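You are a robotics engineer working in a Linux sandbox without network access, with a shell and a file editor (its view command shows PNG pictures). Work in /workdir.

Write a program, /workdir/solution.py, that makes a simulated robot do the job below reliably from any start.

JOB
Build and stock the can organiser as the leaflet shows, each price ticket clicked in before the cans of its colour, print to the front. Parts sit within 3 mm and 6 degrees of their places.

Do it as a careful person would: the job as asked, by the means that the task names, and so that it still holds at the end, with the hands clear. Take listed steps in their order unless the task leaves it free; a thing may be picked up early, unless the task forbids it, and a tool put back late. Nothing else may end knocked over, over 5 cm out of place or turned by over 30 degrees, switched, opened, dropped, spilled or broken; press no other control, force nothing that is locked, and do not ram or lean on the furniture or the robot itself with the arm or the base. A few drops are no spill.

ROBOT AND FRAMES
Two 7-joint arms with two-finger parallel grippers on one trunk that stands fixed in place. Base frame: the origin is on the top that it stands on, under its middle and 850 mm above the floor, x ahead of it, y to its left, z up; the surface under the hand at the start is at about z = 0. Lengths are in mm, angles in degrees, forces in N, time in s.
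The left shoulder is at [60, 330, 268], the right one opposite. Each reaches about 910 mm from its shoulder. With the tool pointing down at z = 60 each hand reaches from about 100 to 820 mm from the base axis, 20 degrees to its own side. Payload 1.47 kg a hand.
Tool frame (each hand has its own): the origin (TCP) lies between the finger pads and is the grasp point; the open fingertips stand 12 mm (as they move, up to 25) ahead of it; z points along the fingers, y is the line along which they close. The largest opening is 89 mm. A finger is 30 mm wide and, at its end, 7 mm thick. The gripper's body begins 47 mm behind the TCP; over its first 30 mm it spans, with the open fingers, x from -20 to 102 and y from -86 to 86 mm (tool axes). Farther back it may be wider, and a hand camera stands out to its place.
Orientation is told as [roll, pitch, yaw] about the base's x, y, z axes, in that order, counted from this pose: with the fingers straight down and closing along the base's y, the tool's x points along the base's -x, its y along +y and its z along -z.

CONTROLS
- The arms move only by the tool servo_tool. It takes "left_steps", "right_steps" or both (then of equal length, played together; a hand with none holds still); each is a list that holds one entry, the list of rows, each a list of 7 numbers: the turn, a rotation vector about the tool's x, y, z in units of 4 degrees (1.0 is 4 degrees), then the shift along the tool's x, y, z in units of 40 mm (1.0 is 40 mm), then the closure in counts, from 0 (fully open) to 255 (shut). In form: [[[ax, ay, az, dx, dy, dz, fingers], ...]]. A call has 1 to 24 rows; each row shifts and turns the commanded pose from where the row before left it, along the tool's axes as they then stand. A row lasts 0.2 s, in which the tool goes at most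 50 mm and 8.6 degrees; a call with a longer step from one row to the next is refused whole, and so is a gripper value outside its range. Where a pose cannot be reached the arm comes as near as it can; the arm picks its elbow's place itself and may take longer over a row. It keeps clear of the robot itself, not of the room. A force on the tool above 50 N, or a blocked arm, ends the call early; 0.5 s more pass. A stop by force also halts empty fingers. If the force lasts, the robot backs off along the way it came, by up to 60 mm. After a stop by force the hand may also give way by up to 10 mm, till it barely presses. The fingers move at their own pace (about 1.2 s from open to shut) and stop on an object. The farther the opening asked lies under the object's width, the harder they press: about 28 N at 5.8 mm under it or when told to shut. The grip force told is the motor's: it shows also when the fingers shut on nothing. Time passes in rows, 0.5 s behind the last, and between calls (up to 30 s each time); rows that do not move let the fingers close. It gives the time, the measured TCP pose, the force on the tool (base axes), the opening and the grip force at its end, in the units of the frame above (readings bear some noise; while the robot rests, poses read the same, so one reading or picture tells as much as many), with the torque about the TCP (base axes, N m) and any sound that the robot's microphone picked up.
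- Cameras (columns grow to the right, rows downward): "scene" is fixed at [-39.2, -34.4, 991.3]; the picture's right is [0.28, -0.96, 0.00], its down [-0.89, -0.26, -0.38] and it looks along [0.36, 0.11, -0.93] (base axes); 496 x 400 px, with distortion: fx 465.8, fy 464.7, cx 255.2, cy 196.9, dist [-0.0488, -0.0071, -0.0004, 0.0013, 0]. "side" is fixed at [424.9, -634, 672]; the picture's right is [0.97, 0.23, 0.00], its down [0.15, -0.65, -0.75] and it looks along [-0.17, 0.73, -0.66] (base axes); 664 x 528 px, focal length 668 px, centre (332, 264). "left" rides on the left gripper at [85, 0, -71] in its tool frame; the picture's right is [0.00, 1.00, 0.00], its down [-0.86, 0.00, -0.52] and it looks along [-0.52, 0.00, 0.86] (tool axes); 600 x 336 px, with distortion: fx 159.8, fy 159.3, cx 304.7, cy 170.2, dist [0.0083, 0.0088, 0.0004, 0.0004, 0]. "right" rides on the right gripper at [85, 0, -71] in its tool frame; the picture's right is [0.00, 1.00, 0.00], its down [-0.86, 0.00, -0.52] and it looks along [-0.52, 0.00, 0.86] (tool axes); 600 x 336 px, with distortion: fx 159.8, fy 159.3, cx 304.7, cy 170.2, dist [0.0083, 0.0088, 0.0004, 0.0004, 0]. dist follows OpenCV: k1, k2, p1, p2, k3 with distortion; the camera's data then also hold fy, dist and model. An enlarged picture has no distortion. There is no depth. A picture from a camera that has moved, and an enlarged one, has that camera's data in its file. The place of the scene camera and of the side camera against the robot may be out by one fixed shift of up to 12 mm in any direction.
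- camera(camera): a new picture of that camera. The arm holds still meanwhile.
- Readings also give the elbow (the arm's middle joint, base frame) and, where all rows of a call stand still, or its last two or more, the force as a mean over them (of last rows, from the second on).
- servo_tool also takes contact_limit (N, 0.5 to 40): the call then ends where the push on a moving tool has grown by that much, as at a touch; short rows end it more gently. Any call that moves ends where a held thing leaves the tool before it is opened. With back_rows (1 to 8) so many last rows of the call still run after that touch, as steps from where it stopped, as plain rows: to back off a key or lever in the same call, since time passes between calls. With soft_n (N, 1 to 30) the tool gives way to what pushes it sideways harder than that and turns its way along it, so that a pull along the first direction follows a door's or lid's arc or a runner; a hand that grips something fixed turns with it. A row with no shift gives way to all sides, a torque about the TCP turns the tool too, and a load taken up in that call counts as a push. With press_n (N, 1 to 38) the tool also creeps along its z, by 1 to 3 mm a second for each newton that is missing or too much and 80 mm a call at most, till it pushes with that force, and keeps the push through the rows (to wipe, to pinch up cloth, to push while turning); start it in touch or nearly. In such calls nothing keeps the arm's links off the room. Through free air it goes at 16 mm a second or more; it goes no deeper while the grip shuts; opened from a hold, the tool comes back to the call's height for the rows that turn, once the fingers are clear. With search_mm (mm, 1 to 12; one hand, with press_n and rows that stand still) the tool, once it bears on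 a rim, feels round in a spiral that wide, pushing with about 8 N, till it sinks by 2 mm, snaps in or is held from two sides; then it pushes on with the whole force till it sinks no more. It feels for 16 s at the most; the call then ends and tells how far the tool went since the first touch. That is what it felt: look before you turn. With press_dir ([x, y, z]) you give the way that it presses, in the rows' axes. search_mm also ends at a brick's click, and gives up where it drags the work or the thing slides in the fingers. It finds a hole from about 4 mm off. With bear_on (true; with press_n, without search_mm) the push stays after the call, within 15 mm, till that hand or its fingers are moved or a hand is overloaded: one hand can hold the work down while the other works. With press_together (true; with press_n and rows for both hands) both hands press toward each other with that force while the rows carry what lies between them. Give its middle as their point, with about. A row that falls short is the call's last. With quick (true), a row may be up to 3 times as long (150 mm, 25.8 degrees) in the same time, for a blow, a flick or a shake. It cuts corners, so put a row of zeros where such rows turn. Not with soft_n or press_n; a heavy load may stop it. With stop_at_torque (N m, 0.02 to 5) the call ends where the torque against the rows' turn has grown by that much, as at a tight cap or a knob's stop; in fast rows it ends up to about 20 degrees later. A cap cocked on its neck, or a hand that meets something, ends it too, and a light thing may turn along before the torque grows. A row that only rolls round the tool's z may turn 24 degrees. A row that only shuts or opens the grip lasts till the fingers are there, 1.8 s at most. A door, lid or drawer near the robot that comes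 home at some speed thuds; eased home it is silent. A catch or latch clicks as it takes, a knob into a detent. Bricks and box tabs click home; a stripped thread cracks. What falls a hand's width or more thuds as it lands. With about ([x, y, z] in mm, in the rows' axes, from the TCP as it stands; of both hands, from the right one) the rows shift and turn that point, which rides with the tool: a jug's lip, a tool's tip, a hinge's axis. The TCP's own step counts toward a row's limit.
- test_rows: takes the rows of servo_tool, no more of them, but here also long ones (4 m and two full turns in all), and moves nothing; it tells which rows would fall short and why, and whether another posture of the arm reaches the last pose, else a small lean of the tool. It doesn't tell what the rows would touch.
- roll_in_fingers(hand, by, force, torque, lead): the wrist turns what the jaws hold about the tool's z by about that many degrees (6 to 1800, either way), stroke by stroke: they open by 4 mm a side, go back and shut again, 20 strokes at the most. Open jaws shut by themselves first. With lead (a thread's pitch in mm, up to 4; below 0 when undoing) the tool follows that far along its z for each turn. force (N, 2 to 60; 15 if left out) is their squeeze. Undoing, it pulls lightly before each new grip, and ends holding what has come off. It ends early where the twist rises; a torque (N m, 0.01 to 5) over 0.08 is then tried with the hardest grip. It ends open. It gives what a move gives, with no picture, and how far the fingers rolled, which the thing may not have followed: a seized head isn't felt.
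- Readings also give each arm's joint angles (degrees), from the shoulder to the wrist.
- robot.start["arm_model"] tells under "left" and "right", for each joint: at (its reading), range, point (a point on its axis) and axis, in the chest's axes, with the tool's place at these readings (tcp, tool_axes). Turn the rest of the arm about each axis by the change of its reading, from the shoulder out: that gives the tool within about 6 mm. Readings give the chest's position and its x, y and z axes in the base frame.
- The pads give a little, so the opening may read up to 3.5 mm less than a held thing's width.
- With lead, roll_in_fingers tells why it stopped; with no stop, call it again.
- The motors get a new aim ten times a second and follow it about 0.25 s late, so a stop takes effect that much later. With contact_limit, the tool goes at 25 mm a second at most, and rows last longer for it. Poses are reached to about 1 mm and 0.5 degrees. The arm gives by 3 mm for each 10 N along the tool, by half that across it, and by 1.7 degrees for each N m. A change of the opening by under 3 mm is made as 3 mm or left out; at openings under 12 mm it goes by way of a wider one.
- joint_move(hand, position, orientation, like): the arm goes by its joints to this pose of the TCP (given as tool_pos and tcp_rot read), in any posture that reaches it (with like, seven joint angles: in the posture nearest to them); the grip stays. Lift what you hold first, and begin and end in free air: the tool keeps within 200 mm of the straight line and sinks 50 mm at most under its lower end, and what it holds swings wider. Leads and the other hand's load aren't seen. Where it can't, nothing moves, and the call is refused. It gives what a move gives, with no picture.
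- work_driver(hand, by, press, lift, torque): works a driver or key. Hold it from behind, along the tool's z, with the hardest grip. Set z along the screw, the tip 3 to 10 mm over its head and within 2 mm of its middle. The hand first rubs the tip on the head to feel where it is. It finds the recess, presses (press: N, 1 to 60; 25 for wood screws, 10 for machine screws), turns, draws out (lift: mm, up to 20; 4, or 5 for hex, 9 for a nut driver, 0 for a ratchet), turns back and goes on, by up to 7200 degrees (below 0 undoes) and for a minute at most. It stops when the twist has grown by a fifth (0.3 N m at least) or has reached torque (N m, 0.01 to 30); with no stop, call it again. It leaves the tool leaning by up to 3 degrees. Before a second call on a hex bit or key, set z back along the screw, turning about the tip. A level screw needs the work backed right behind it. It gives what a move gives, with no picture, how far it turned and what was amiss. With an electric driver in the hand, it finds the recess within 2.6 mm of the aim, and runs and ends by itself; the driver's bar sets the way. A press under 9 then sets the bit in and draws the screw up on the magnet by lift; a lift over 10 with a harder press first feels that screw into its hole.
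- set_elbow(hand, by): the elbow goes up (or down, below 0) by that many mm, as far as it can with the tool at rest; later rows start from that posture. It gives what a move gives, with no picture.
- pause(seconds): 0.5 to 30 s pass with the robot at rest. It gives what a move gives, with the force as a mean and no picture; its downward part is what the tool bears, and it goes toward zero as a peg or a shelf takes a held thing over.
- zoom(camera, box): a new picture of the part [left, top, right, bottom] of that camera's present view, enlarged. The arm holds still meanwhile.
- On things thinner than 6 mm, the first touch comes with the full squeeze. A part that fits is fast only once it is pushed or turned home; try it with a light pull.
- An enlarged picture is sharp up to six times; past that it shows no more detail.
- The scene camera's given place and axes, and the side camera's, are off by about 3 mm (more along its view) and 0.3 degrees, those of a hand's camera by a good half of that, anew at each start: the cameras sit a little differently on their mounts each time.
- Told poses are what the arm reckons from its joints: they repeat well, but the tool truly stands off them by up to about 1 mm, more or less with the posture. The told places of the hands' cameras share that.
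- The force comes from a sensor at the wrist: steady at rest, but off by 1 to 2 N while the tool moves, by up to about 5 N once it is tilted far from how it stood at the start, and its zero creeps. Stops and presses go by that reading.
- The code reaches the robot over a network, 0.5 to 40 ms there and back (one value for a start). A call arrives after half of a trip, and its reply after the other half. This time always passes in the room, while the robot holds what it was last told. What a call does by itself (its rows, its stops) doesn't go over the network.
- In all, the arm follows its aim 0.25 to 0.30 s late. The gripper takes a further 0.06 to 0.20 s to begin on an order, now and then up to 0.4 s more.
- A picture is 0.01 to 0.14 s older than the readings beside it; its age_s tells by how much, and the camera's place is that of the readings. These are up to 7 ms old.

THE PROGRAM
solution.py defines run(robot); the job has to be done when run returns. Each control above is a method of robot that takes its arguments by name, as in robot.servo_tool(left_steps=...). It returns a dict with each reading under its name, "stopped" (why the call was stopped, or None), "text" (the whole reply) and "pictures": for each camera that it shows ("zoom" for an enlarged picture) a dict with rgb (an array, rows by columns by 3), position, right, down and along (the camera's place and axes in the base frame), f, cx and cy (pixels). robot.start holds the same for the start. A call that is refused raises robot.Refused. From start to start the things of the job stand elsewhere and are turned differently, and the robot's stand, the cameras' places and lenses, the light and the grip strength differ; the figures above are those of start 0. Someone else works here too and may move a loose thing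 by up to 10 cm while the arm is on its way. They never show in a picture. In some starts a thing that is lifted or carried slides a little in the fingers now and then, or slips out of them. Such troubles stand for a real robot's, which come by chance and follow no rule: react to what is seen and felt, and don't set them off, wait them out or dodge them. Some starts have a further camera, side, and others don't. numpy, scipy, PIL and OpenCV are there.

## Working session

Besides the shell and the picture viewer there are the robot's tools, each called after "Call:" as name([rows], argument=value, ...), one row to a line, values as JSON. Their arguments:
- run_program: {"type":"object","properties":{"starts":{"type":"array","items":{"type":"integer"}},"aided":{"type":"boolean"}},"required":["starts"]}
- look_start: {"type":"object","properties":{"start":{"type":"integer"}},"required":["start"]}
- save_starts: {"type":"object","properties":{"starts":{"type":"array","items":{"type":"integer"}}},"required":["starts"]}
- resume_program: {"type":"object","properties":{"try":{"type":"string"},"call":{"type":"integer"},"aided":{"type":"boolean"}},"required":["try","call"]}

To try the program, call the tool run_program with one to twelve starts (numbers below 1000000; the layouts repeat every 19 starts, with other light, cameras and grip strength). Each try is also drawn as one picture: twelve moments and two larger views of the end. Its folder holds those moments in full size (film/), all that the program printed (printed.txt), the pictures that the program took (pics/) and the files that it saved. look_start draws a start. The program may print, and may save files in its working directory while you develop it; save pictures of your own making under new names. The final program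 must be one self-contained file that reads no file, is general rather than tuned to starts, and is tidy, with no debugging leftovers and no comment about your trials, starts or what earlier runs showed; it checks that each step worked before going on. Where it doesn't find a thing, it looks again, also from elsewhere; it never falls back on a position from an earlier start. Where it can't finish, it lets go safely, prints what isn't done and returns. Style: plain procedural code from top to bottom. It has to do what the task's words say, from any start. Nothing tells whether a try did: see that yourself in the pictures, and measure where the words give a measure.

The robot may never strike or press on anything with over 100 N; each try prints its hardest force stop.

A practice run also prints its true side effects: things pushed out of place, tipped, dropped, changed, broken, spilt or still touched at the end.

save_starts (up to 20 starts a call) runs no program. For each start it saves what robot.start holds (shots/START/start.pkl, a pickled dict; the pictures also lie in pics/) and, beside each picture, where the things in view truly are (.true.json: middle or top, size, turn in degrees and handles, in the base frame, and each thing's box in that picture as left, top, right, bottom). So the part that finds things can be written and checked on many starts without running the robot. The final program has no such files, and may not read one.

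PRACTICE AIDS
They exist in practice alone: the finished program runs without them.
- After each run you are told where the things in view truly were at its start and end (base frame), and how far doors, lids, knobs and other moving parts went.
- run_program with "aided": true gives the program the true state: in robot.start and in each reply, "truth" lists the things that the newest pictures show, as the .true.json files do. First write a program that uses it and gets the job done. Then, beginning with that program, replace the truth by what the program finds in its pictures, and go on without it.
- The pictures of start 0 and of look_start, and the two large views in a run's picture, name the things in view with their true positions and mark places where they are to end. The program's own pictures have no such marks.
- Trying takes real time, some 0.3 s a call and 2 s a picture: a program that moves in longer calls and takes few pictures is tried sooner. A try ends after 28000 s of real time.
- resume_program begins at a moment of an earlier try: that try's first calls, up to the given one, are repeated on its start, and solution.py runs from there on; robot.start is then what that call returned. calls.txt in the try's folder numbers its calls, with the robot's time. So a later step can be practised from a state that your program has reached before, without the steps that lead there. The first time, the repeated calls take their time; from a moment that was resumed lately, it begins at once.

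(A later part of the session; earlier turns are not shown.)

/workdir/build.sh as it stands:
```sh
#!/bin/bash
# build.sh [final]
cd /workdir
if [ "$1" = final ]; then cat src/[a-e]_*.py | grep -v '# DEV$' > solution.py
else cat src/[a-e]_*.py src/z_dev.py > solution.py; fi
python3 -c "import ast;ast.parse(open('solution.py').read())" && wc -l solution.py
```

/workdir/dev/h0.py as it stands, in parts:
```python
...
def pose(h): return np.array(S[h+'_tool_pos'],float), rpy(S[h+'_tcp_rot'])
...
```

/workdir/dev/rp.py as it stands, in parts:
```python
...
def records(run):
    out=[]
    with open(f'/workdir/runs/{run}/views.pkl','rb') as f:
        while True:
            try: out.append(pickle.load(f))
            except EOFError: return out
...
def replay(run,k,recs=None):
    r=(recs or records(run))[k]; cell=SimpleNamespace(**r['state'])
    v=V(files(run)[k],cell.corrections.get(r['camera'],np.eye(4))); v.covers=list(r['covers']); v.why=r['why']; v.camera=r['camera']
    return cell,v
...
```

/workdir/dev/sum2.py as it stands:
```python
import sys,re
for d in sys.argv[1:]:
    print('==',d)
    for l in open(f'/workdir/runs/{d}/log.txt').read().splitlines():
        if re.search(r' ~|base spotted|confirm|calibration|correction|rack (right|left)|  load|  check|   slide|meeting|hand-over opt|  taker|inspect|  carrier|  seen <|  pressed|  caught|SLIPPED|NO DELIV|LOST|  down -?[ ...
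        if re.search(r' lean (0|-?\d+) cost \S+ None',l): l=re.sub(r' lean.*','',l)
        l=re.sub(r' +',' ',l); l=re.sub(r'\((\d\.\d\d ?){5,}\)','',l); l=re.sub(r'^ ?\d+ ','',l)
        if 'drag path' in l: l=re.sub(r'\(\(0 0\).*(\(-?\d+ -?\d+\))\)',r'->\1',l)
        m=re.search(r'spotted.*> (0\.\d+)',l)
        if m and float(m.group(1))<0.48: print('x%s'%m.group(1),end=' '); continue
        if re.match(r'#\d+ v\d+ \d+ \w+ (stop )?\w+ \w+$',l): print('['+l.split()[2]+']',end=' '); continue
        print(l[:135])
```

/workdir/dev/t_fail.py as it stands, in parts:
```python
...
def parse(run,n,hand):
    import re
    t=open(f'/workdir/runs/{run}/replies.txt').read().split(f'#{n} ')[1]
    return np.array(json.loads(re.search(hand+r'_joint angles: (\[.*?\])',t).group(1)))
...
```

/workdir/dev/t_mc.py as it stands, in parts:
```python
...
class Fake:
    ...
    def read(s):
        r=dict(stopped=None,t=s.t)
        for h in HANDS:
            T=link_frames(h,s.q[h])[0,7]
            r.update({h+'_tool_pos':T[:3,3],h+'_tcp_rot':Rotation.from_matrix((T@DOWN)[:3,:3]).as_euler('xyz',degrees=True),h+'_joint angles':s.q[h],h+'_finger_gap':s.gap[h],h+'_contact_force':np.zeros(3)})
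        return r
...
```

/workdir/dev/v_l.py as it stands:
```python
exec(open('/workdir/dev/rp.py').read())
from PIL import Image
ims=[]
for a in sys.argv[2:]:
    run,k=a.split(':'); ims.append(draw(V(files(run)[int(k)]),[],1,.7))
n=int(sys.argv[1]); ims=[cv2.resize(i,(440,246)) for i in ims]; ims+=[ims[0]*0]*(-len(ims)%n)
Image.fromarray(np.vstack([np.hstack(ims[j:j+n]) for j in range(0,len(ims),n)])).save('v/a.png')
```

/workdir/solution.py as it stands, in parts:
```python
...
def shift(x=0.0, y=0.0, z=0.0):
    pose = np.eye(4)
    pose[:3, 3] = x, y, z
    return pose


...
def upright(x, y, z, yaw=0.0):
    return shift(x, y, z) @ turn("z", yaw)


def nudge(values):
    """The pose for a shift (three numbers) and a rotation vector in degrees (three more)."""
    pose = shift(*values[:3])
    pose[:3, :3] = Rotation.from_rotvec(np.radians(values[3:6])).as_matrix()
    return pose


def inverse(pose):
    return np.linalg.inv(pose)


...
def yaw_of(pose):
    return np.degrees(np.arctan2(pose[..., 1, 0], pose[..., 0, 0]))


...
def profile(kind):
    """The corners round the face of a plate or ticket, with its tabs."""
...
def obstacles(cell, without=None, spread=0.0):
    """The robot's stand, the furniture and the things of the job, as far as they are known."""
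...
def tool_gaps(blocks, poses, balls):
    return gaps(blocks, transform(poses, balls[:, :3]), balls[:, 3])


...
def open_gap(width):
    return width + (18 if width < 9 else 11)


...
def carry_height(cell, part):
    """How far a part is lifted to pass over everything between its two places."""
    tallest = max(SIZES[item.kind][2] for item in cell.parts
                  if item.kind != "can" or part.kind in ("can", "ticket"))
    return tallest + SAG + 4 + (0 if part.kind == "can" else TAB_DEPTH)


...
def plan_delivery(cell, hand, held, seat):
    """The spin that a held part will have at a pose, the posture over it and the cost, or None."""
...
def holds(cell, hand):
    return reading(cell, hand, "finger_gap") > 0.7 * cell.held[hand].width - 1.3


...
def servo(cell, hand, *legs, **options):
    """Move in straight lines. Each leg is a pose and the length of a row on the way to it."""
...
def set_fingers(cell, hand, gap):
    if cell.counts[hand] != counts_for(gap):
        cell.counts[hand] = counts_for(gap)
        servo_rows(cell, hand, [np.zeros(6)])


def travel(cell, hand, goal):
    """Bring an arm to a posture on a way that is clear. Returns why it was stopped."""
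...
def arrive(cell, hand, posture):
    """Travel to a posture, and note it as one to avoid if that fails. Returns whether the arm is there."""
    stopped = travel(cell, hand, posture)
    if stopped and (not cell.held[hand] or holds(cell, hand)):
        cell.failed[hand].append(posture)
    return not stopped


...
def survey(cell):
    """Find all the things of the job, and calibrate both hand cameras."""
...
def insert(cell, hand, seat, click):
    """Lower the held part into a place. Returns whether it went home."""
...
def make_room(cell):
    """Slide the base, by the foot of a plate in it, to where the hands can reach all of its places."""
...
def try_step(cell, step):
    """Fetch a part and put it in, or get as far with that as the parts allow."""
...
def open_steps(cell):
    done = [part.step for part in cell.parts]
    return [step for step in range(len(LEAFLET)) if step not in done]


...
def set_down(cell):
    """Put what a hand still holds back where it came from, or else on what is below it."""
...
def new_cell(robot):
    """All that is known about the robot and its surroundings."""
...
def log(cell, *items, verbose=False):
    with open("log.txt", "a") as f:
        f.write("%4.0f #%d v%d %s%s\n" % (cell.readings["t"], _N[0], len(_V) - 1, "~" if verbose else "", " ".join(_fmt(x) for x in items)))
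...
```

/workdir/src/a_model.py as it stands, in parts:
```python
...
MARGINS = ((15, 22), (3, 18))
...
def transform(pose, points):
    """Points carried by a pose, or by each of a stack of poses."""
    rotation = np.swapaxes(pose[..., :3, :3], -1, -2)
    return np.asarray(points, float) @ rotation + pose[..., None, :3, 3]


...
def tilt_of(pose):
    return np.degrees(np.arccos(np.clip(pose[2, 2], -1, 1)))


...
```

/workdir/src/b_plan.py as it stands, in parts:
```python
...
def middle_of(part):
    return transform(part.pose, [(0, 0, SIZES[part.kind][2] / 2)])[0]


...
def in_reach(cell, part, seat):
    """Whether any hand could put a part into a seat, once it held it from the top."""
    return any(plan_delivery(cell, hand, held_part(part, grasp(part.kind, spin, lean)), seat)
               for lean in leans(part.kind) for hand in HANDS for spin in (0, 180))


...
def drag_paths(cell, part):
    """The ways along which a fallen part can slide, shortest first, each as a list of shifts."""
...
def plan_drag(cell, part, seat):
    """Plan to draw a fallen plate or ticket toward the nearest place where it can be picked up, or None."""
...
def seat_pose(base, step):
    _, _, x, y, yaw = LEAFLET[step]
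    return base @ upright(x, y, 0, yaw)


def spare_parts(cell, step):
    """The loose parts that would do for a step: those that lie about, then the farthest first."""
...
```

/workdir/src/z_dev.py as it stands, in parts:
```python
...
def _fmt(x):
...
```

```bash
cd /workdir && cat > dev/x_drop4.py <<'EOF'


_deliver = deliver
_todo = {}
def _target(cell, rng, mode, part):
    yaw = yaw_of(part.pose)
    if mode == "outer":
        x = {"divider": rng.uniform(20, 70)}.get(part.kind, rng.uniform(-100, -50))
        return shift(*cell.anchor[:2], 16) @ upright(x, rng.uniform(88, 96) if part.kind == "divider" else rng.uniform(95, 112), 14, rng.normal() * 8 + (0 if part.kind == "divider" else -90))
    if mode == "front":
        return shift(*cell.anchor[:2], 16) @ upright(rng.uniform(-140, -122), rng.uniform(-110, 70), 14, yaw + rng.normal() * 15)
    return shift(*cell.anchor[:2], 16) @ upright(rng.uniform(-80, 80), rng.uniform(-125, -100), 16, yaw + rng.normal() * 15)


def deliver(cell, step, stopover):
    mode = _todo.pop(step, None)
    if mode == "slot" and holds(cell, cell.active):
        rng = _todo["rng"]; hand = cell.active; part = cell.held[hand].part; over = cell.aim[hand]
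        h = rng.uniform(0, 55)
        off = part.pose[:3, 1] * rng.uniform(1.5, 3.5) * rng.choice([-1, 1]) + part.pose[:3, 0] * rng.normal() * 1.5
        servo(cell, hand, (shift(*off) @ shift(z=-h) @ over, 30))
        set_fingers(cell, hand, open_gap(cell.held[hand].width) + 4)
        servo(cell, hand, (over, 30))
        set_fingers(cell, hand, 0)
        log(cell, "FORCED DROP slot", carry_height(cell, part) - h, off)
    elif mode and holds(cell, cell.active):
        rng = _todo["rng"]; hand = cell.active; held = cell.held[hand]; part = held.part
        for k in range(40):
            mode = mode if k < 20 else "gap"
            seat = _target(cell, rng, mode, part)
            if tool_gaps(obstacles(cell, part), seat[None], np.insert(profile(part.kind), 3, 3, axis=1)).min() < 1: continue
            plan = plan_delivery(cell, hand, held, seat)
            if plan and arrive(cell, hand, plan.posture):
                over = cell.aim[hand]
                low = shift(z=rng.uniform(4, 20) - carry_height(cell, part)) @ over
                servo(cell, hand, (low, 25))
                axis = part.pose[:3, 0] * (np.sign(part.pose[0, 0]) * -1 if mode == "outer" and part.kind == "divider" else rng.choice([-1, 1]))
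                at = shift(*low[:3, 3])
                servo(cell, hand, (at @ nudge([0, 0, 0, *axis * 6]) @ inverse(at) @ low, 25))
                set_fingers(cell, hand, open_gap(held.width) + 12)
                servo(cell, hand, (over, 30))
                set_fingers(cell, hand, 0)
                log(cell, "FORCED DROP", mode, seat)
                break
    return _deliver(cell, step, stopover)


def run(robot):
    cell = new_cell(robot)
    survey(cell)
    rng = _todo["rng"] = np.random.default_rng(int(abs(cell.corrections["left"][0, 3]) * 1000))
    for step in (rng.integers(0, 3), rng.integers(3, 6), rng.integers(6, 10), rng.integers(16, 19)):
        _todo[int(step)] = str(rng.choice(["slot", "slot", "slot", "outer", "front", "gap"] if step < 16 else ["slot"]))
    for step in [*range(10), 16, 17, 18]:
        try:
            if step == 16: make_room(cell)
            for _ in range(12):
                if step in open_steps(cell):
                    try_step(cell, step)
        except Exception as trouble:
            log(cell, "TROUBLE", step, __import__("traceback").format_exc() if not isinstance(trouble, RuntimeError) else trouble)
            print("Stopped:", step, trouble)
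            set_down(cell)
    for hand in cell.rest:
        travel(cell, hand, cell.rest[hand])
    print("open", [s for s in open_steps(cell) if not 10 <= s < 16])
    log(cell, "end", _time.time() - _T0)
EOF
./build.sh && cat dev/x_drop4.py >> solution.py && python3 -c "import ast;ast.parse(open('solution.py').read())"
```

```text
2275 solution.py
```

Call:
run_program(starts=[0,4,7,12,15,18], aided=true)

```text
start 0: the program ran to its end; ended at 817 s after 556 calls; force stops 0; side effects: none; picture: runs/033_start0/film.png
truly, at the start (base frame, mm): organiser base middle [287.0, 57.0, 9.0], turned -89.0 degrees; lane divider middle [355.0, 391.0, 39.0], turned 0.0 degrees; lane divider middle [355.0, 335.0, 39.0], turned 0.0 degrees; lane divider middle [355.0, 279.0, 39.0], turned 0.0 degrees; lane divider middle [355.0, 223.0, 39.0], turned 0.0 degrees; low stop middle [205.0, 379.0, 31.0], turned -90.0 degrees; low stop middle [205.0, 307.0, 31.0], turned -90.0 degrees; low stop middle [205.0, 235.0, 31.0], turned -90.0 degrees; tall stop middle [250.0, 379.0, 49.0], turned -90.0 degrees; tall stop middle [250.0, 307.0, 49.0], turned -90.0 degrees; tall stop middle [250.0, 235.0, 49.0], turned -90.0 degrees; stout can middle [285.0, -274.0, 72.0], turned 4.0 degrees; stout can middle [375.0, -124.0, 72.0], turned -21.0 degrees; pale ale can middle [276.0, -130.0, 72.0], turned 29.0 degrees; pale ale can middle [380.0, -196.0, 72.0], turned 4.0 degrees; pilsner can middle [280.0, -202.0, 72.0], turned 54.0 degrees
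truly, at the end (base frame, mm): organiser base middle [286.0, 58.0, 9.0], turned -89.0 degrees; lane divider middle [295.0, -41.0, 41.0], turned -179.0 degrees; lane divider middle [294.0, 25.0, 41.0], turned 1.0 degrees; lane divider middle [356.0, 252.0, 18.0], turned 0.0 degrees; lane divider middle [292.0, 157.0, 41.0], turned 1.0 degrees; low stop middle [231.0, 123.0, 33.0], turned -89.0 degrees; low stop middle [233.0, -8.0, 33.0], turned -89.0 degrees; low stop middle [232.0, 58.0, 33.0], turned -89.0 degrees; tall stop middle [348.0, 59.0, 51.0], turned -89.0 degrees; tall stop middle [349.0, -7.0, 51.0], turned -89.0 degrees; tall stop middle [347.0, 124.0, 51.0], turned -89.0 degrees; stout can middle [285.0, -274.0, 72.0], turned 3.0 degrees; stout can middle [375.0, -124.0, 72.0], turned -21.0 degrees; pale ale can middle [276.0, -130.0, 72.0], turned 29.0 degrees; pale ale can middle [380.0, -196.0, 72.0], turned 4.0 degrees; pilsner can middle [280.0, -202.0, 72.0], turned 54.0 degrees
Stopped: 8 the right arm cannot get out of the way: no clear way
open [8]

start 4: the program ran to its end; ended at 1016 s after 653 calls; force stops 0; side effects: none; picture: runs/033_start4/film.png
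truly, at the start (base frame, mm): organiser base middle [259.0, 265.0, 9.0], turned -88.0 degrees; lane divider middle [355.0, 591.0, 39.0], turned 0.0 degrees; lane divider middle [355.0, 535.0, 39.0], turned 0.0 degrees; lane divider middle [355.0, 479.0, 39.0], turned 0.0 degrees; lane divider middle [355.0, 423.0, 39.0], turned 0.0 degrees; low stop middle [205.0, 579.0, 31.0], turned -90.0 degrees; low stop middle [205.0, 507.0, 31.0], turned -90.0 degrees; low stop middle [205.0, 435.0, 31.0], turned -90.0 degrees; tall stop middle [250.0, 579.0, 49.0], turned -90.0 degrees; tall stop middle [250.0, 507.0, 49.0], turned -90.0 degrees; tall stop middle [250.0, 435.0, 49.0], turned -90.0 degrees; stout can middle [280.0, -79.0, 72.0], turned 0.0 degrees; stout can middle [364.0, 76.0, 72.0], turned -8.0 degrees; pale ale can middle [280.0, 65.0, 72.0], turned 25.0 degrees; pale ale can middle [380.0, -7.0, 72.0], turned 0.0 degrees; pilsner can middle [280.0, -7.0, 72.0], turned 50.0 degrees
truly, at the end (base frame, mm): organiser base middle [327.0, 263.0, 9.0], turned -88.0 degrees; lane divider middle [338.0, 165.0, 41.0], turned -178.0 degrees; lane divider middle [335.0, 231.0, 41.0], turned -178.0 degrees; lane divider middle [333.0, 296.0, 41.0], turned 2.0 degrees; lane divider middle [331.0, 362.0, 41.0], turned 2.0 degrees; low stop middle [275.0, 197.0, 33.0], turned -88.0 degrees; low stop middle [271.0, 328.0, 33.0], turned 92.0 degrees; low stop middle [272.0, 261.0, 33.0], turned 92.0 degrees; tall stop middle [389.0, 265.0, 51.0], turned -88.0 degrees; tall stop middle [390.0, 331.0, 51.0], turned 92.0 degrees; tall stop middle [390.0, 199.0, 51.0], turned -88.0 degrees; stout can middle [280.0, -79.0, 72.0], turned 0.0 degrees; stout can middle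 [364.0, 76.0, 72.0], turned -8.0 degrees; pale ale can middle [280.0, 65.0, 72.0], turned 25.0 degrees; pale ale can middle [380.0, -7.0, 72.0], turned 0.0 degrees; pilsner can middle [280.0, -7.0, 72.0], turned 50.0 degrees
Stopped: 18 no hand can bring the ticket to its place
open [18]

start 7: the program ran to its end; ended at 860 s after 592 calls; force stops 0; side effects: none; picture: runs/033_start7/film.png
truly, at the start (base frame, mm): organiser base middle [316.0, 103.0, 9.0], turned -87.0 degrees; lane divider middle [358.0, 447.0, 39.0], turned 2.0 degrees; lane divider middle [360.0, 391.0, 39.0], turned 2.0 degrees; lane divider middle [362.0, 335.0, 39.0], turned 2.0 degrees; lane divider middle [365.0, 279.0, 39.0], turned 2.0 degrees; low stop middle [208.0, 429.0, 31.0], turned -88.0 degrees; low stop middle [211.0, 357.0, 31.0], turned -88.0 degrees; low stop middle [214.0, 285.0, 31.0], turned -88.0 degrees; tall stop middle [253.0, 431.0, 49.0], turned -88.0 degrees; tall stop middle [256.0, 359.0, 49.0], turned -88.0 degrees; tall stop middle [259.0, 287.0, 49.0], turned -88.0 degrees; stout can middle [280.0, -229.0, 72.0], turned 0.0 degrees; stout can middle [370.0, -77.0, 72.0], turned 81.0 degrees; pale ale can middle [272.0, -69.0, 72.0], turned -31.0 degrees; pale ale can middle [380.0, -157.0, 72.0], turned 0.0 degrees; pilsner can middle [280.0, -157.0, 72.0], turned 50.0 degrees
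truly, at the end (base frame, mm): organiser base middle [316.0, 103.0, 9.0], turned -87.0 degrees; lane divider middle [328.0, 4.0, 41.0], turned -177.0 degrees; lane divider middle [326.0, 70.0, 41.0], turned 3.0 degrees; lane divider middle [318.0, 202.0, 41.0], turned 3.0 degrees; lane divider middle [322.0, 136.0, 41.0], turned 3.0 degrees; low stop middle [265.0, 34.0, 33.0], turned 93.0 degrees; low stop middle [258.0, 166.0, 33.0], turned 93.0 degrees; low stop middle [261.0, 100.0, 33.0], turned -87.0 degrees; tall stop middle [378.0, 106.0, 51.0], turned -87.0 degrees; tall stop middle [381.0, 40.0, 51.0], turned 93.0 degrees; tall stop middle [374.0, 172.0, 51.0], turned -87.0 degrees; stout can middle [280.0, -229.0, 72.0], turned 0.0 degrees; stout can middle [370.0, -77.0, 72.0], turned 81.0 degrees; pale ale can middle [272.0, -69.0, 72.0], turned -31.0 degrees; pale ale can middle [380.0, -157.0, 72.0], turned 0.0 degrees; pilsner can middle [280.0, -157.0, 72.0], turned 50.0 degrees
open []

start 12: the program ran to its end; ended at 946 s after 631 calls; force stops 0; side effects: none; picture: runs/033_start12/film.png
truly, at the start (base frame, mm): organiser base middle [322.0, 221.0, 9.0], turned 3.0 degrees; lane divider middle [349.0, 548.0, 39.0], turned 0.0 degrees; lane divider middle [349.0, 492.0, 39.0], turned 0.0 degrees; lane divider middle [349.0, 436.0, 39.0], turned 0.0 degrees; lane divider middle [349.0, 380.0, 39.0], turned 0.0 degrees; low stop middle [199.0, 536.0, 31.0], turned -90.0 degrees; low stop middle [199.0, 464.0, 31.0], turned -90.0 degrees; low stop middle [199.0, 392.0, 31.0], turned -90.0 degrees; tall stop middle [244.0, 536.0, 49.0], turned -90.0 degrees; tall stop middle [244.0, 464.0, 49.0], turned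 -90.0 degrees; tall stop middle [244.0, 392.0, 49.0], turned -90.0 degrees; stout can middle [280.0, -129.0, 72.0], turned 0.0 degrees; stout can middle [373.0, 30.0, 72.0], turned -72.0 degrees; pale ale can middle [280.0, 15.0, 72.0], turned 25.0 degrees; pale ale can middle [380.0, -57.0, 72.0], turned 0.0 degrees; pilsner can middle [280.0, -57.0, 72.0], turned 50.0 degrees
truly, at the end (base frame, mm): organiser base middle [304.0, 222.0, 9.0], turned 6.0 degrees; lane divider middle [402.0, 241.0, 41.0], turned -84.0 degrees; lane divider middle [337.0, 234.0, 41.0], turned 96.0 degrees; lane divider middle [271.0, 226.0, 41.0], turned 96.0 degrees; lane divider middle [205.0, 220.0, 41.0], turned 96.0 degrees; low stop middle [376.0, 175.0, 33.0], turned -174.0 degrees; low stop middle [310.0, 169.0, 33.0], turned -174.0 degrees; low stop middle [245.0, 162.0, 33.0], turned 6.0 degrees; tall stop middle [298.0, 284.0, 51.0], turned -174.0 degrees; tall stop middle [364.0, 290.0, 51.0], turned -174.0 degrees; tall stop middle [233.0, 277.0, 51.0], turned -174.0 degrees; stout can middle [282.0, -128.0, 72.0], turned -1.0 degrees; stout can middle [373.0, 30.0, 72.0], turned -72.0 degrees; pale ale can middle [280.0, 15.0, 72.0], turned 25.0 degrees; pale ale can middle [380.0, -57.0, 72.0], turned 0.0 degrees; pilsner can middle [280.0, -57.0, 72.0], turned 50.0 degrees
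open []

start 15: the program ran to its end; ended at 712 s after 490 calls; force stops 0; side effects: none; picture: runs/033_start15/film.png
truly, at the start (base frame, mm): organiser base middle [357.0, 263.0, 9.0], turned -91.0 degrees; lane divider middle [396.0, 597.0, 39.0], turned 1.0 degrees; lane divider middle [397.0, 541.0, 39.0], turned 1.0 degrees; lane divider middle [399.0, 485.0, 39.0], turned 1.0 degrees; lane divider middle [400.0, 429.0, 39.0], turned 1.0 degrees; low stop middle [246.0, 582.0, 31.0], turned -89.0 degrees; low stop middle [248.0, 510.0, 31.0], turned -89.0 degrees; low stop middle [250.0, 438.0, 31.0], turned -89.0 degrees; tall stop middle [291.0, 583.0, 49.0], turned -89.0 degrees; tall stop middle [293.0, 511.0, 49.0], turned -89.0 degrees; tall stop middle [295.0, 439.0, 49.0], turned -89.0 degrees; stout can middle [324.0, -71.0, 72.0], turned -5.0 degrees; stout can middle [435.0, 64.0, 72.0], turned -30.0 degrees; pale ale can middle [335.0, 72.0, 72.0], turned 20.0 degrees; pale ale can middle [429.0, -7.0, 72.0], turned -5.0 degrees; pilsner can middle [330.0, 1.0, 72.0], turned 45.0 degrees
truly, at the end (base frame, mm): organiser base middle [357.0, 263.0, 9.0], turned -91.0 degrees; lane divider middle [363.0, 164.0, 41.0], turned 0.0 degrees; lane divider middle [365.0, 230.0, 41.0], turned -1.0 degrees; lane divider middle [365.0, 296.0, 41.0], turned -1.0 degrees; lane divider middle [366.0, 362.0, 41.0], turned 179.0 degrees; low stop middle [302.0, 198.0, 33.0], turned 89.0 degrees; low stop middle [303.0, 264.0, 33.0], turned -91.0 degrees; low stop middle [304.0, 330.0, 33.0], turned -91.0 degrees; tall stop middle [305.0, 650.0, 11.0], turned -135.0 degrees; tall stop middle [419.0, 263.0, 51.0], turned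 -91.0 degrees; tall stop middle [418.0, 196.0, 51.0], turned -91.0 degrees; stout can middle [324.0, -71.0, 72.0], turned -5.0 degrees; stout can middle [435.0, 65.0, 72.0], turned -30.0 degrees; pale ale can middle [335.0, 72.0, 72.0], turned 20.0 degrees; pale ale can middle [429.0, -7.0, 72.0], turned -5.0 degrees; pilsner can middle [330.0, 1.0, 72.0], turned 45.0 degrees
Stopped: 2 no hand can bring a red tall stop to its place
open [2]

start 18: the program ran to its end; ended at 1117 s after 688 calls; force stops 0; side effects: none; picture: runs/033_start18/film.png
truly, at the start (base frame, mm): organiser base middle [233.0, 45.0, 9.0], turned 167.0 degrees; lane divider middle [363.0, 394.0, 39.0], turned -5.0 degrees; lane divider middle [358.0, 339.0, 39.0], turned -5.0 degrees; lane divider middle [353.0, 283.0, 39.0], turned -5.0 degrees; lane divider middle [348.0, 227.0, 39.0], turned -5.0 degrees; low stop middle [213.0, 396.0, 31.0], turned -95.0 degrees; low stop middle [206.0, 324.0, 31.0], turned -95.0 degrees; low stop middle [200.0, 252.0, 31.0], turned -95.0 degrees; tall stop middle [258.0, 392.0, 49.0], turned -95.0 degrees; tall stop middle [251.0, 320.0, 49.0], turned -95.0 degrees; tall stop middle [245.0, 248.0, 49.0], turned -95.0 degrees; stout can middle [278.0, -274.0, 72.0], turned -2.0 degrees; stout can middle [383.0, -134.0, 72.0], turned -27.0 degrees; pale ale can middle [283.0, -130.0, 72.0], turned 23.0 degrees; pale ale can middle [381.0, -205.0, 72.0], turned -2.0 degrees; pilsner can middle [281.0, -202.0, 72.0], turned 48.0 degrees
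truly, at the end (base frame, mm): organiser base middle [233.0, 45.0, 9.0], turned 167.0 degrees; lane divider middle [134.0, 59.0, 41.0], turned -103.0 degrees; lane divider middle [199.0, 44.0, 41.0], turned -103.0 degrees; lane divider middle [263.0, 29.0, 41.0], turned -103.0 degrees; lane divider middle [327.0, 15.0, 41.0], turned -103.0 degrees; low stop middle [180.0, 113.0, 33.0], turned -13.0 degrees; low stop middle [245.0, 98.0, 33.0], turned -13.0 degrees; low stop middle [309.0, 83.0, 33.0], turned 167.0 degrees; tall stop middle [219.0, -15.0, 51.0], turned -13.0 degrees; tall stop middle [154.0, -1.0, 51.0], turned -13.0 degrees; tall stop middle [283.0, -30.0, 51.0], turned 167.0 degrees; stout can middle [278.0, -274.0, 72.0], turned -2.0 degrees; stout can middle [383.0, -133.0, 72.0], turned -27.0 degrees; pale ale can middle [283.0, -130.0, 72.0], turned 23.0 degrees; pale ale can middle [381.0, -205.0, 72.0], turned -2.0 degrees; pilsner can middle [281.0, -202.0, 72.0], turned 48.0 degrees
Stopped: 18 no hand can bring a black ticket to its place
open [18]
```

```bash
cd /workdir && python3 dev/sum2.py 033_start0 033_start4 033_start15 033_start18 | grep -v 'drag path.*None' | cut -c1-200
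```

```text
== 033_start0
[0] #92 v28 down 7.8 0 (-0.60 -0.70 0.10) ()
#101 v29 seen None 0.16 False False 
#120 v34 spotted tall stop red <337.5 58.3 21.4|-89.2> 0.93 tilt 90.6 true d(0.00 -0.80 -1.1) yaw 0 tilt 90 
#120 v34 OUT OF ITS PLACE
#120 v34 0 tall stop red left lean (fallen 0.00 1 52 9.7 28) cost 41.0 None
#126 v35 reached -3.3 (-0.10 0.60 1.1)
#142 v35 HANDED OVER True
[1] [2] #191 v43 FORCED DROP slot 62.3 (3.0 -0.68 -0.00)
[2] #195 v44 seen None 0.19 False False 
#217 v49 spotted tall stop red <251.4 188.3 44.2|104.1> 0.87 tilt 88.9 true d(0.70 0.20 -0.90) yaw 77 tilt 90 
#217 v49 2 tall stop red left lean (fallen 43.9 0 4 13.2 27) cost 34.7 None
#224 v50 reached -0.31 (-1.1 0.60 0.90)
[3] #258 v54 FORCED DROP gap <318.9 182.9 32.0|-86.6>
#275 v58 spotted low stop green <316.5 183.8 19.1|89.3> 0.68 tilt 4.0 true d(0.40 -0.90 -2.0) yaw 0 tilt 3 
[3] [4] [5] [6] [7] #389 v77 down 9.9 0 (0.00 0.70 0.60) ()
[8] #413 v79 FORCED DROP slot 106.8 (0.33 3.5 -0.00)
[8] #417 v80 seen None 0.28 False False true d(-0.40 -27.0 -8.5) yaw 0 tilt 64
#432 v85 spotted divider white <355.2 272.5 20.2|-0.4> 0.91 tilt 62.6 true d(-0.10 -0.50 -0.60) yaw 0 tilt 64 
#432 v85 drag path ->(0 72) (right 0.00)
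#432 v85 8 divider white right lean drag cost 0.63 None
#446 v86 on the part -0.40 (0.40 2.0 1.1)
#449 v86 dragged (0.20 69.8 -18.7) (-0.10 -4.6 8.1)
#450 v86 NO WAY right (65.4 68.4 2.0 23.6 -2.4 88.2 -114.0) (76.6 -20.6 -90.4 84.6 -12.6 96.6 -120.1)
#450 v86 TROUBLE 8 the right arm cannot get out of the way: no clear way
[9] #466 v89 down -4.0 0 (-0.70 -0.80 0.70) ()
[16] #491 v94 17 ticket orange left lean (fallen 25.0 0 7.4 3.0 12) cost 44.3 None
#507 v95 HEARD thud
#509 v95 FORCED DROP slot 98.4 (3.1 -2.4 0.00)
#509 v95 17 ticket orange left lean (fallen 25.0 0 7.4 2.9 12) cost 44.8 None
[18] #556 v103 end 1869.2
== 033_start4
[0] [1] #99 v26 FORCED DROP gap <362.2 382.4 32.0|-119.4>
#111 v30 spotted tall stop red <374.4 363.5 2.6|82.4> 0.85 tilt 90.3 true d(-2.6 1.8 -0.50) yaw 0 tilt 90 
[1] #131 v34 drag path ->(0 -36) (left 0.00)
#131 v34 2 tall stop red left lean drag cost 13.2 None
#138 v35 on the part -0.15 (0.40 1.1 0.40)
#140 v35 dragged (1.7 -35.0 -0.20) (-0.60 3.1 8.6)
#154 v39 spotted tall stop red <375.4 327.6 1.8|82.3> 0.67 tilt 89.6 true d(-1.6 1.7 -0.10) yaw 0 tilt 90 
#154 v39 2 tall stop red left lean (fallen 0.00 1 52 8.7 4) cost 42.7 None
#161 v40 reached -1.7 (0.30 0.60 -0.10)
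#178 v40 HANDED OVER True
[3] #229 v48 slid (69.9 -1.0 -0.50) (-17.2 0.40 9.5)
#234 v49 base <328.0 262.3 18.0|1.5> moved (1.4 0.43) 0.59
[4] #251 v51 FORCED DROP gap <356.2 384.4 32.0|-94.1>
#263 v55 spotted low stop green <353.9 387.9 19.7|93.5> 0.83 tilt 90.5 true d(-1.9 1.2 -0.60) yaw 0 tilt 90 
[4] #283 v59 drag path ->(-108 0) (left 20.0)
#283 v59 5 low stop green left lean drag cost 7.3 None
#290 v60 on the part -0.69 (-0.50 0.90 0.10)
#294 v60 dragged (-101.1 3.1 -0.10) (3.9 -0.20 7.8)
#307 v64 spotted low stop green <277.7 387.4 19.1|102.8> 0.94 tilt 90.6 true d(-1.3 1.3 0.10) yaw 0 tilt 90 
#307 v64 drag path ->(-36 0) (left 0.00)
#307 v64 5 low stop green left lean drag cost 14.4 None
#313 v65 on the part 0.94 (-0.60 0.00 0.90)
#315 v65 dragged (-32.4 1.4 -1.0) (3.4 0.10 6.3)
#329 v69 spotted low stop green <277.4 387.5 18.7|103.8> 0.75 tilt 91.9 true d(-2.0 1.0 0.80) yaw 0 tilt 91 
#329 v69 5 low stop green left lean (fallen 17.6 2 52 1.2 2) cost 73.0 None
#335 v70 reached 0.66 (0.20 0.80 1.3)
#352 v70 HANDED OVER True
#366 v70 HANDED OVER True
#378 v72 down 10.8 0 (0.10 0.10 0.20) ()
[6] #404 v76 down 7.4 0 (-0.20 1.5 -0.80) ()
[7] #425 v78 FORCED DROP front <172.4 563.8 30.0|-16.3>
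#439 v82 spotted divider white <167.4 564.4 16.1|-22.9> 0.96 tilt 94.9 true d(-2.0 -0.60 0.80) yaw 0 tilt 94 
#439 v82 7 divider white left lean (fallen 25.5 1 55 10.8 19) cost 45.2 None
#445 v83 reached 5.8 (-0.50 0.00 1.6)
#445 v83 GRIP FAILED 5.8 <157.8 536.2 36.8|160.3> 66.5
#446 v83 7 divider white left lean (fallen 45.2 1 55 8.5 19) cost 47.3 None
#452 v84 reached -2.3 (0.10 0.70 0.70)
#470 v84 HANDED OVER True
#479 v86 down 10.1 0 (0.00 0.30 0.60) ()
[8] [9] [16] #549 v98 down 10.0 0 (0.20 1.2 0.20) ()
[17] [18] #595 v104 HEARD thud
#597 v104 FORCED DROP slot 126.0 (-2.6 -2.2 0.01)
[18] #601 v105 seen None 0.00 False False 
x0.35 #633 v114 spotted ticket black <198.4 -44.6 38.9|-19.3> 0.60 tilt 88.0 
#633 v114 18 ticket black left lean (fallen 4.8 2 7.4 6.8 15) cost 46.4 None
#640 v115 reached -0.33 (-0.40 0.80 -0.70)
#642 v115 TROUBLE 18 no hand can bring the ticket to its place
#653 v115 end 2488.5
== 033_start15
[0] #66 v17 FORCED DROP outer <274.1 616.8 30.0|-88.6>
#76 v20 spotted tall stop red <281.1 667.6 5.4|43.0> 0.95 tilt 77.7 true d(0.40 -0.20 -0.30) yaw 0 tilt 80 
[0] [1] #116 v28 TROUBLE 2 no hand can bring a red tall stop to its place
[3] #131 v29 FORCED DROP front <226.6 540.7 30.0|-102.4>
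#144 v33 spotted low stop green <186.7 552.1 5.6|67.2> 0.92 tilt 68.1 true d(0.90 -0.80 -0.20) yaw 0 tilt 71 
#144 v33 3 low stop green left lean (fallen 38.3 1 52 8.0 29) cost 46.3 None
#151 v34 reached 3.8 (-0.70 -0.20 1.7)
#151 v34 GRIP FAILED 3.8 <207.7 539.0 35.7|149.6> 62.8
#152 v34 3 low stop green left lean (fallen 24.1 1 52 6.5 29) cost 48.4 None
#157 v35 reached 1.3 (-0.10 0.20 2.1)
#174 v35 HANDED OVER True
[4] [5] [6] #251 v49 down 9.4 0 (0.00 0.60 -0.20) ()
[7] [8] [9] #320 v59 FORCED DROP front <223.8 574.7 30.0|2.8>
#330 v62 spotted divider white <210.1 576.8 17.5|-172.6> 0.92 tilt 91.6 true d(0.60 -0.10 -0.90) yaw 0 tilt 91 
#330 v62 drag path ->(0 -36) (left 0.00)
#330 v62 9 divider white left lean drag cost 0.14 None
#336 v63 on the part -10.7 (-0.50 0.30 0.70)
#338 v63 dragged (0.80 -34.3 -0.20) (-0.70 2.0 8.0)
#352 v67 spotted divider white <210.4 560.2 17.6|-176.9> 0.92 tilt 90.9 true d(0.70 -0.60 -0.30) yaw 0 tilt 90 
#352 v67 9 divider white left lean (fallen 47.4 1 55 1.2 4) cost 59.5 None
#359 v68 reached -3.5 (-1.4 0.30 1.2)
#376 v68 HANDED OVER True
#390 v68 HANDED OVER True
#401 v70 down 9.2 0 (0.00 0.70 1.8) ()
[16] [17] [18] #464 v80 HEARD thud
#466 v80 FORCED DROP slot 127.1 (-2.1 -1.4 -0.00)
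[18] #490 v84 end 1690.5
== 033_start18
[0] [1] [2] #124 v32 FORCED DROP gap <239.1 211.3 32.0|-125.2>
#142 v36 spotted tall stop red <186.0 196.4 12.5|-104.1> 0.90 tilt 90.6 true d(1.5 -1.5 -0.10) yaw 0 tilt 90 
#142 v36 drag path ->(-36 0) (right 0.00)
#142 v36 2 tall stop red right lean drag cost 15.0 None
#153 v37 on the part -0.54 (-0.30 -1.0 0.90)
#155 v37 dragged (-35.2 0.10 -10.2) (0.20 0.70 -0.20)
#183 v41 spotted tall stop red <158.4 196.7 2.5|-105.6> 0.81 tilt 90.2 true d(0.90 -1.4 -0.40) yaw 0 tilt 90 
#183 v41 2 tall stop red right lean (fallen 15.0 1 52 2.8 2) cost 58.3 None
#190 v42 reached -0.86 (0.60 -0.10 3.6)
#206 v42 HANDED OVER True
[3] [4] [5] #291 v54 FORCED DROP front <165.3 227.8 30.0|-101.5>
#309 v58 spotted low stop green <148.8 232.9 3.0|-101.6> 0.89 tilt 91.7 true d(0.90 -0.90 -0.60) yaw 0 tilt 90 
#309 v58 5 low stop green right lean (fallen 0.00 1 52 7.7 4) cost 49.2 None
#321 v59 reached -2.2 (-0.20 0.40 0.70)
#336 v59 HANDED OVER True
[6] [7] [8] [9] #426 v75 FORCED DROP slot 59.2 (5.0 -2.9 0.01)
[9] #430 v76 seen None 0.36 False False true d(9.3 29.6 -20.5) yaw 0 tilt 90
#445 v81 spotted divider white <352.5 234.4 19.3|175.0> 0.82 tilt 89.4 true d(1.5 -0.80 -1.5) yaw 0 tilt 90 
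#445 v81 9 divider white left lean (fallen 0.00 2 55 26.3 6) cost 53.1 None
#451 v82 reached 0.10 (0.20 -0.30 1.5)
#453 v82 GRIP FAILED 0.10 <357.1 261.9 42.7|175.2> 46.8
#455 v82 9 divider white right lean (fallen 0.00 2 55 25.5 6) cost 51.1 None
#465 v83 seen None 0.04 False False 
#485 v88 spotted divider white <313.3 294.1 19.8|166.8> 0.87 tilt 90.8 true d(1.5 -0.00 -1.5) yaw 0 tilt 90 
#485 v88 9 divider white left lean (fallen 0.00 2 55 26.2 9) cost 51.9 None
#490 v89 reached -3.0 (0.30 0.30 0.20)
#504 v89 HANDED OVER True
[16] [17] [18] #584 v101 HEARD thud
#586 v101 FORCED DROP slot 132.4 (-3.4 1.4 0.01)
[18] #590 v102 seen None 0.00 False False 
x0.41 x0.41 x0.40 #650 v119 spotted ticket black <195.1 -258.8 31.5|85.7> 0.52 tilt 8.7 
#650 v119 18 ticket black left lean (fallen 8.7 0 47.8 17.3 26) cost 21.3 None
#654 v120 seen None 0.19 False False 
x0.44 #685 v129 spotted ticket black <368.8 -309.5 26.5|105.5> 0.48 tilt 1.5 
#685 v129 TROUBLE 18 no hand can bring a black ticket to its place
#688 v129 end 2515.6
```

```bash
cd /workdir && for f in runs/0{24,25,26,27,28,29,30,31}_start*/log.txt; do awk -v F=$(dirname $f | cut -d/ -f2) '/ lean /{k=$4" "$5" "$6} /SLIPPED OUT/{s=1; h=$6; kk=k; next} s&&/  seen /{print F, kk, h, "seen:", $5, $6, $7, $8, $9, $10,$11,$12; s=0} s&&/LOST/{print F, kk, h, "LOST in transit"; s=0}' $f; done | cut -c1-140; ls -d runs/0{24,25,26,27,28,29,30,31}_start* | wc -l; grep -h "left the tool\|held thing" runs/0{28,29,30,31}_start*/log.txt | cut -c1-160 | head -5
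```

```text
026_start0 2 tall stop () seen: None 0.00 False False true d(6.6 20.4 -30.5)
026_start0 5 low stop (thud) seen: None 0.00 False False    
026_start0 8 divider white () seen: None 0.33 False False true d(-1.8 -16.1 -20.5)
026_start11 2 tall stop () seen: <282.7 286.5 16.0|-91.3> 0.88 (0.14 5.5) 5.3 true
026_start11 4 low stop () seen: None 0.00 False False true d(23.3 -0.30 -13.0)
026_start14 2 tall stop () seen: None 0.00 False False    
026_start14 5 low stop () seen: None 0.00 False False    
026_start15 2 tall stop () seen: <294.1 439.5 16.0|-88.3> 0.98 (0.24 5.5) 5.6 true
026_start15 3 low stop (thud) seen: None 0.15 False False true d(13.3 19.6 -13.0)
026_start15 7 divider white () seen: None 0.31 False False true d(12.0 25.7 -20.5)
026_start15 17 ticket orange (snap seen: None 0.24 False False    
026_start4 2 tall stop () seen: None 0.00 False False    
026_start4 4 low stop (thud) seen: None 0.26 False False    
026_start7 2 tall stop () seen: None 0.00 False False true d(5.2 20.4 -30.5)
027_start0 1 tall stop (thud) seen: <250.3 306.9 16.0|-90.1> 0.95 (0.33 5.5) 5.5 true
027_start0 5 low stop (thud) seen: None 0.00 False False true d(13.8 -33.2 -13.0)
027_start0 9 divider white () seen: None 0.24 False False true d(-0.20 -32.5 -19.5)
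027_start11 1 tall stop (thud) seen: <283.7 359.0 16.0|-91.5> 0.94 (0.28 5.6) 5.6 true
027_start11 4 low stop () seen: <243.4 360.0 16.1|-90.9> 0.62 (2.2 4.2) 1.5 true
027_start11 6 divider white () seen: None 0.39 False False true d(-1.2 -17.2 -20.5)
027_start11 17 ticket orange (snap seen: None 0.00 False False    
027_start14 0 tall stop () seen: <250.1 429.2 16.0|-89.8> 1.0 (0.22 4.4) 4.4 true
027_start14 3 low stop () seen: None 0.33 False False true d(-9.9 0.10 4.0)
027_start14 7 divider white () seen: None 0.23 False False    
027_start14 8 divider white () LOST in transit
027_start14 18 ticket black (snap) seen: None 0.00 False False    
027_start15 1 tall stop () seen: None 0.23 False False true d(-29.7 -8.3 -4.5)
027_start15 5 low stop () seen: None 0.12 False False true d(25.7 22.6 -13.0)
027_start15 6 divider white () seen: None 0.24 False False    
027_start4 2 tall stop () seen: None 0.00 False False true d(-1.6 5.5 -30.5)
027_start4 5 low stop () seen: None 0.00 False False    
027_start4 6 divider white () seen: None 0.20 False False    
027_start7 1 tall stop () seen: <255.5 359.7 16.1|-87.6> 0.96 (0.60 3.8) 3.8 true
027_start7 3 low stop () seen: None 0.00 False False    
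028_start100 10 can orange () seen: <430.4 -158.1 16.0|1.0> 0.56 (1.2 0.00) 0.00 
028_start106 9 divider white () seen: <387.1 271.9 16.0|-1.3> 0.96 (0.14 0.15) 0.06 
028_start108 14 can blue () LOST in transit
028_start111 8 divider white () seen: None 0.26 False False    
028_start111 13 can orange () LOST in transit
029_start117 6 divider white (thud) seen: <335.8 597.1 16.0|3.9> 1.0 (0.27 0.39) 0.36 
029_start122 7 divider white () seen: <355.1 534.7 16.0|-0.2> 0.93 (0.44 0.03) 0.06 
029_start126 3 low stop () seen: <198.7 536.0 16.0|-89.9> 1.0 (0.00 0.08) 0.07 
029_start126 3 low stop () seen: <198.3 535.8 16.0|-90.1> 1.0 (0.06 0.18) 0.15 
029_start126 7 divider white () seen: <348.6 492.4 16.0|-0.1> 0.97 (0.44 0.13) 0.04 
029_start127 3 low stop (thud) LOST in transit
029_start130 1 tall stop (thud) LOST in transit
029_start130 6 divider white () seen: <354.7 590.7 16.0|-0.1> 1.0 (0.33 0.46) 0.48 
030_start141 11 can blue (thud) LOST in transit
030_start141 11 can blue (thud) seen: <279.4 -8.1 16.0|50.0> 0.56 (0.40 1.0) 0.00 
031_start209 3 low stop (thud) LOST in transit
031_start212 3 low stop () seen: <187.5 573.9 16.0|-85.8> 1.0 (0.47 0.15) 0.14 
031_start213 10 can orange () seen: <381.3 -7.7 16.0|0.0> 0.51 (1.5 1.0) 0.00 
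031_start221 0 tall stop () seen: None 0.00 False False    
031_start222 7 divider white () seen: <353.4 534.0 16.0|-0.0> 1.0 (0.38 0.04) 0.35 
59
 366 #279 v54 STOP servo_tool stopped in row 6 (left hand): the held thing left the tool; the commanded pose is now the measured one
 345 #260 v48 STOP servo_tool stopped in row 5 (left hand): the held thing left the tool; the commanded pose is now the measured one
 502 #376 v69 STOP joint_move stopped (left hand): the held thing left the tool; the commanded pose is now the measured one
 292 #234 v47 STOP servo_tool stopped in row 5 (left hand): the held thing left the tool; the commanded pose is now the measured one
 543 #396 v71 STOP servo_tool stopped in row 7 (left hand): the held thing left the tool; the commanded pose is now the measured one
```

```bash
cd /workdir && export OMP_NUM_THREADS=1 OPENBLAS_NUM_THREADS=1; cd dev && python3 v_l.py 3 033_start15:19 033_start15:20 033_start4:113 033_start4:115 033_start18:104 033_start18:106 2>&1 | tail -3
```

```text
    fp = builtins.open(filename, "w+b")
FileNotFoundError: [Errno 2] No such file or directory: 'v/a.png'
```

```bash
cd /workdir && export OMP_NUM_THREADS=1 OPENBLAS_NUM_THREADS=1; python3 dev/v_l.py 3 033_start15:19 033_start15:20 033_start4:113 033_start4:115 033_start18:104 033_start18:106 2>&1 | tail -3; cat dev/t_d.py
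```

```text
exec(open('/workdir/dev/rp.py').read())
def add_rack(cell):
    if getattr(cell,'rack',None) is None:
        cell.rack=upright(*cell.anchor[:2],16,0)
        pts=[(p.kind,p.pose) for p in cell.parts if p.step is None and p.kind in PLATES and stands(p)]+[(a,b) for a,b in cell.vacated if a in PLATES]
        d=[]
        for k,p in pts:
            nom=min((transform(cell.rack,[(x,y,0)])[0] for kk,_,x,y,_ in RACK_SLOTS if kk==k),key=lambda q:np.linalg.norm(q-p[:3,3]))
            d.append(p[:3,3]-nom)
        yaw=np.median([(yaw_of(p)+45)%90-45 for a,p in pts])
        cell.rack=shift(*np.median(d,0)[:2])@cell.rack@turn('z',yaw)
cases={}
for r in ('027_start0','027_start4','027_start7','027_start15'):
    cases[r]=pickle.load(open(f'/workdir/v/case_{r}.pkl','rb'))
R=records('031_start221'); cell,_=replay('031_start221',len(R)-1,R); cases['221']=(cell,open_steps(cell)[0])
R=records('031_start209'); cell,_=replay('031_start209',len(R)-1,R)
cell.parts.append(new_part('low stop','green',upright(25,239,2,-120)@turn('x',90)@shift(z=-15))); cases['209']=(cell,open_steps(cell)[0])
if __name__=='__main__':
  for name,(cell,step) in cases.items():
    if len(sys.argv)>1 and name not in sys.argv[1:]: continue
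    [setattr(p,'misses',0) for p in cell.parts]; cell.failed={h:[] for h in HANDS}
    cell.parts=[p for p in cell.parts if not (p.step is None and p.kind==LEAFLET[step][0] and stands(p))]
    t=time.time(); plan=plan_step(cell,step)
    print(name,step,_fmt(middle_of(spare_parts(cell,step)[0])),plan and (plan.hand,plan.lean,plan.cost,cell.margins,_fmt(grasp_frame(plan.part)@plan.grasp)),round(time.time()-t,1),'s',flush=True)
```

View /workdir/v/a.png

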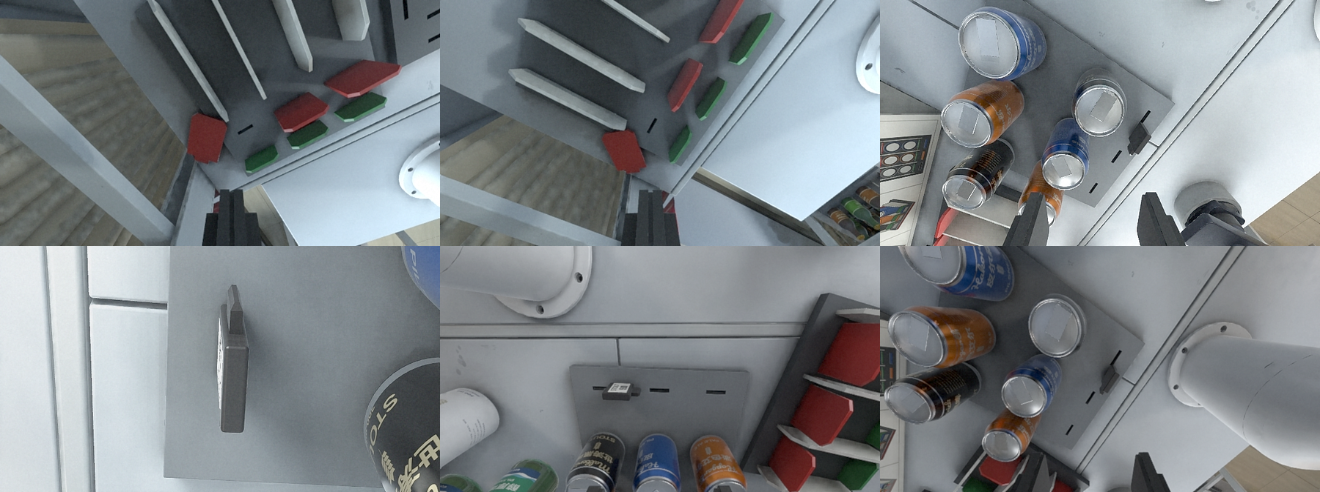

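```bash
cd /workdir && export OMP_NUM_THREADS=1 OPENBLAS_NUM_THREADS=1; cat > dev/t_e.py <<'EOF'
exec(open('/workdir/dev/rp.py').read())
R=records('033_start15'); cell,_=replay('033_start15',28,R)
step=2
part=spare_parts(cell,step)[0]; seat=seat_pose(cell.base,step)
print(_fmt(cell.anchor),_fmt(part.pose),_fmt(middle_of(part)),tilt_of(part.pose)); print(transform(part.pose,profile(part.kind)))
for p in cell.parts: print(p.kind,_fmt(p.pose),p.step)
for m in MARGINS:
    cell.margins=m
    paths=drag_paths(cell,part); print(m,len(paths),[p[-1] for p in paths[:20]], in_reach(cell,part,seat))
    t=time.time(); print(plan_drag(cell,part,seat),time.time()-t)
EOF
python3 dev/t_e.py 2>&1 | cut -c1-300 | sed 's/np.int64//g'; grep -c 'drag path' runs/033_start15/log.txt
```

```text
(349.2 507.7 0.00) <281.1 667.6 5.4|43.0> (307.1 641.8 13.4) 77.65588025689082
[[299.87 685.12   0.97]
 [346.27 638.96  15.29]
 [346.05 628.07  18.35]
 [320.1  603.87  24.43]
 [308.79 604.    24.06]
 [262.39 650.16   9.74]
 [272.48 659.57   7.38]
 [265.56 666.46   5.24]
 [282.86 682.6    1.19]
 [289.78 675.71   3.33]]
tall stop <417.9 195.3 18.0|-91.0> 1
tall stop <418.9 261.4 18.0|-90.9> 0
low stop <249.6 437.7 16.0|-88.3> None
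low stop <247.5 509.6 16.0|-88.3> None
low stop <245.4 581.6 16.0|-88.3> None
divider <399.9 430.1 16.0|1.7> None
divider <398.3 486.1 16.0|1.7> None
divider <396.6 542.0 16.0|1.7> None
divider <395.0 598.0 16.0|1.7> None
can <330.2 0.0 16.0|47.0> None
can <324.3 -71.3 16.0|-5.0> None
can <336.1 71.7 16.0|22.0> None
can <435.9 63.6 16.0|-30.0> None
can <424.0 -79.9 16.0|21.0> None
can <430.4 -8.2 16.0|-4.0> None
ticket <245.0 -65.8 16.0|-94.7> None
ticket <256.5 78.9 16.0|-94.7> None
ticket <250.6 5.1 16.0|-94.7> None
tall stop <281.1 667.6 5.4|43.0> None
(15, 22) 2 [((-36), (0)), ((36), (0))] True
None 0.3261277675628662
(3, 18) 2 [((-36), (0)), ((36), (0))] True
None 0.2766118049621582
1
```

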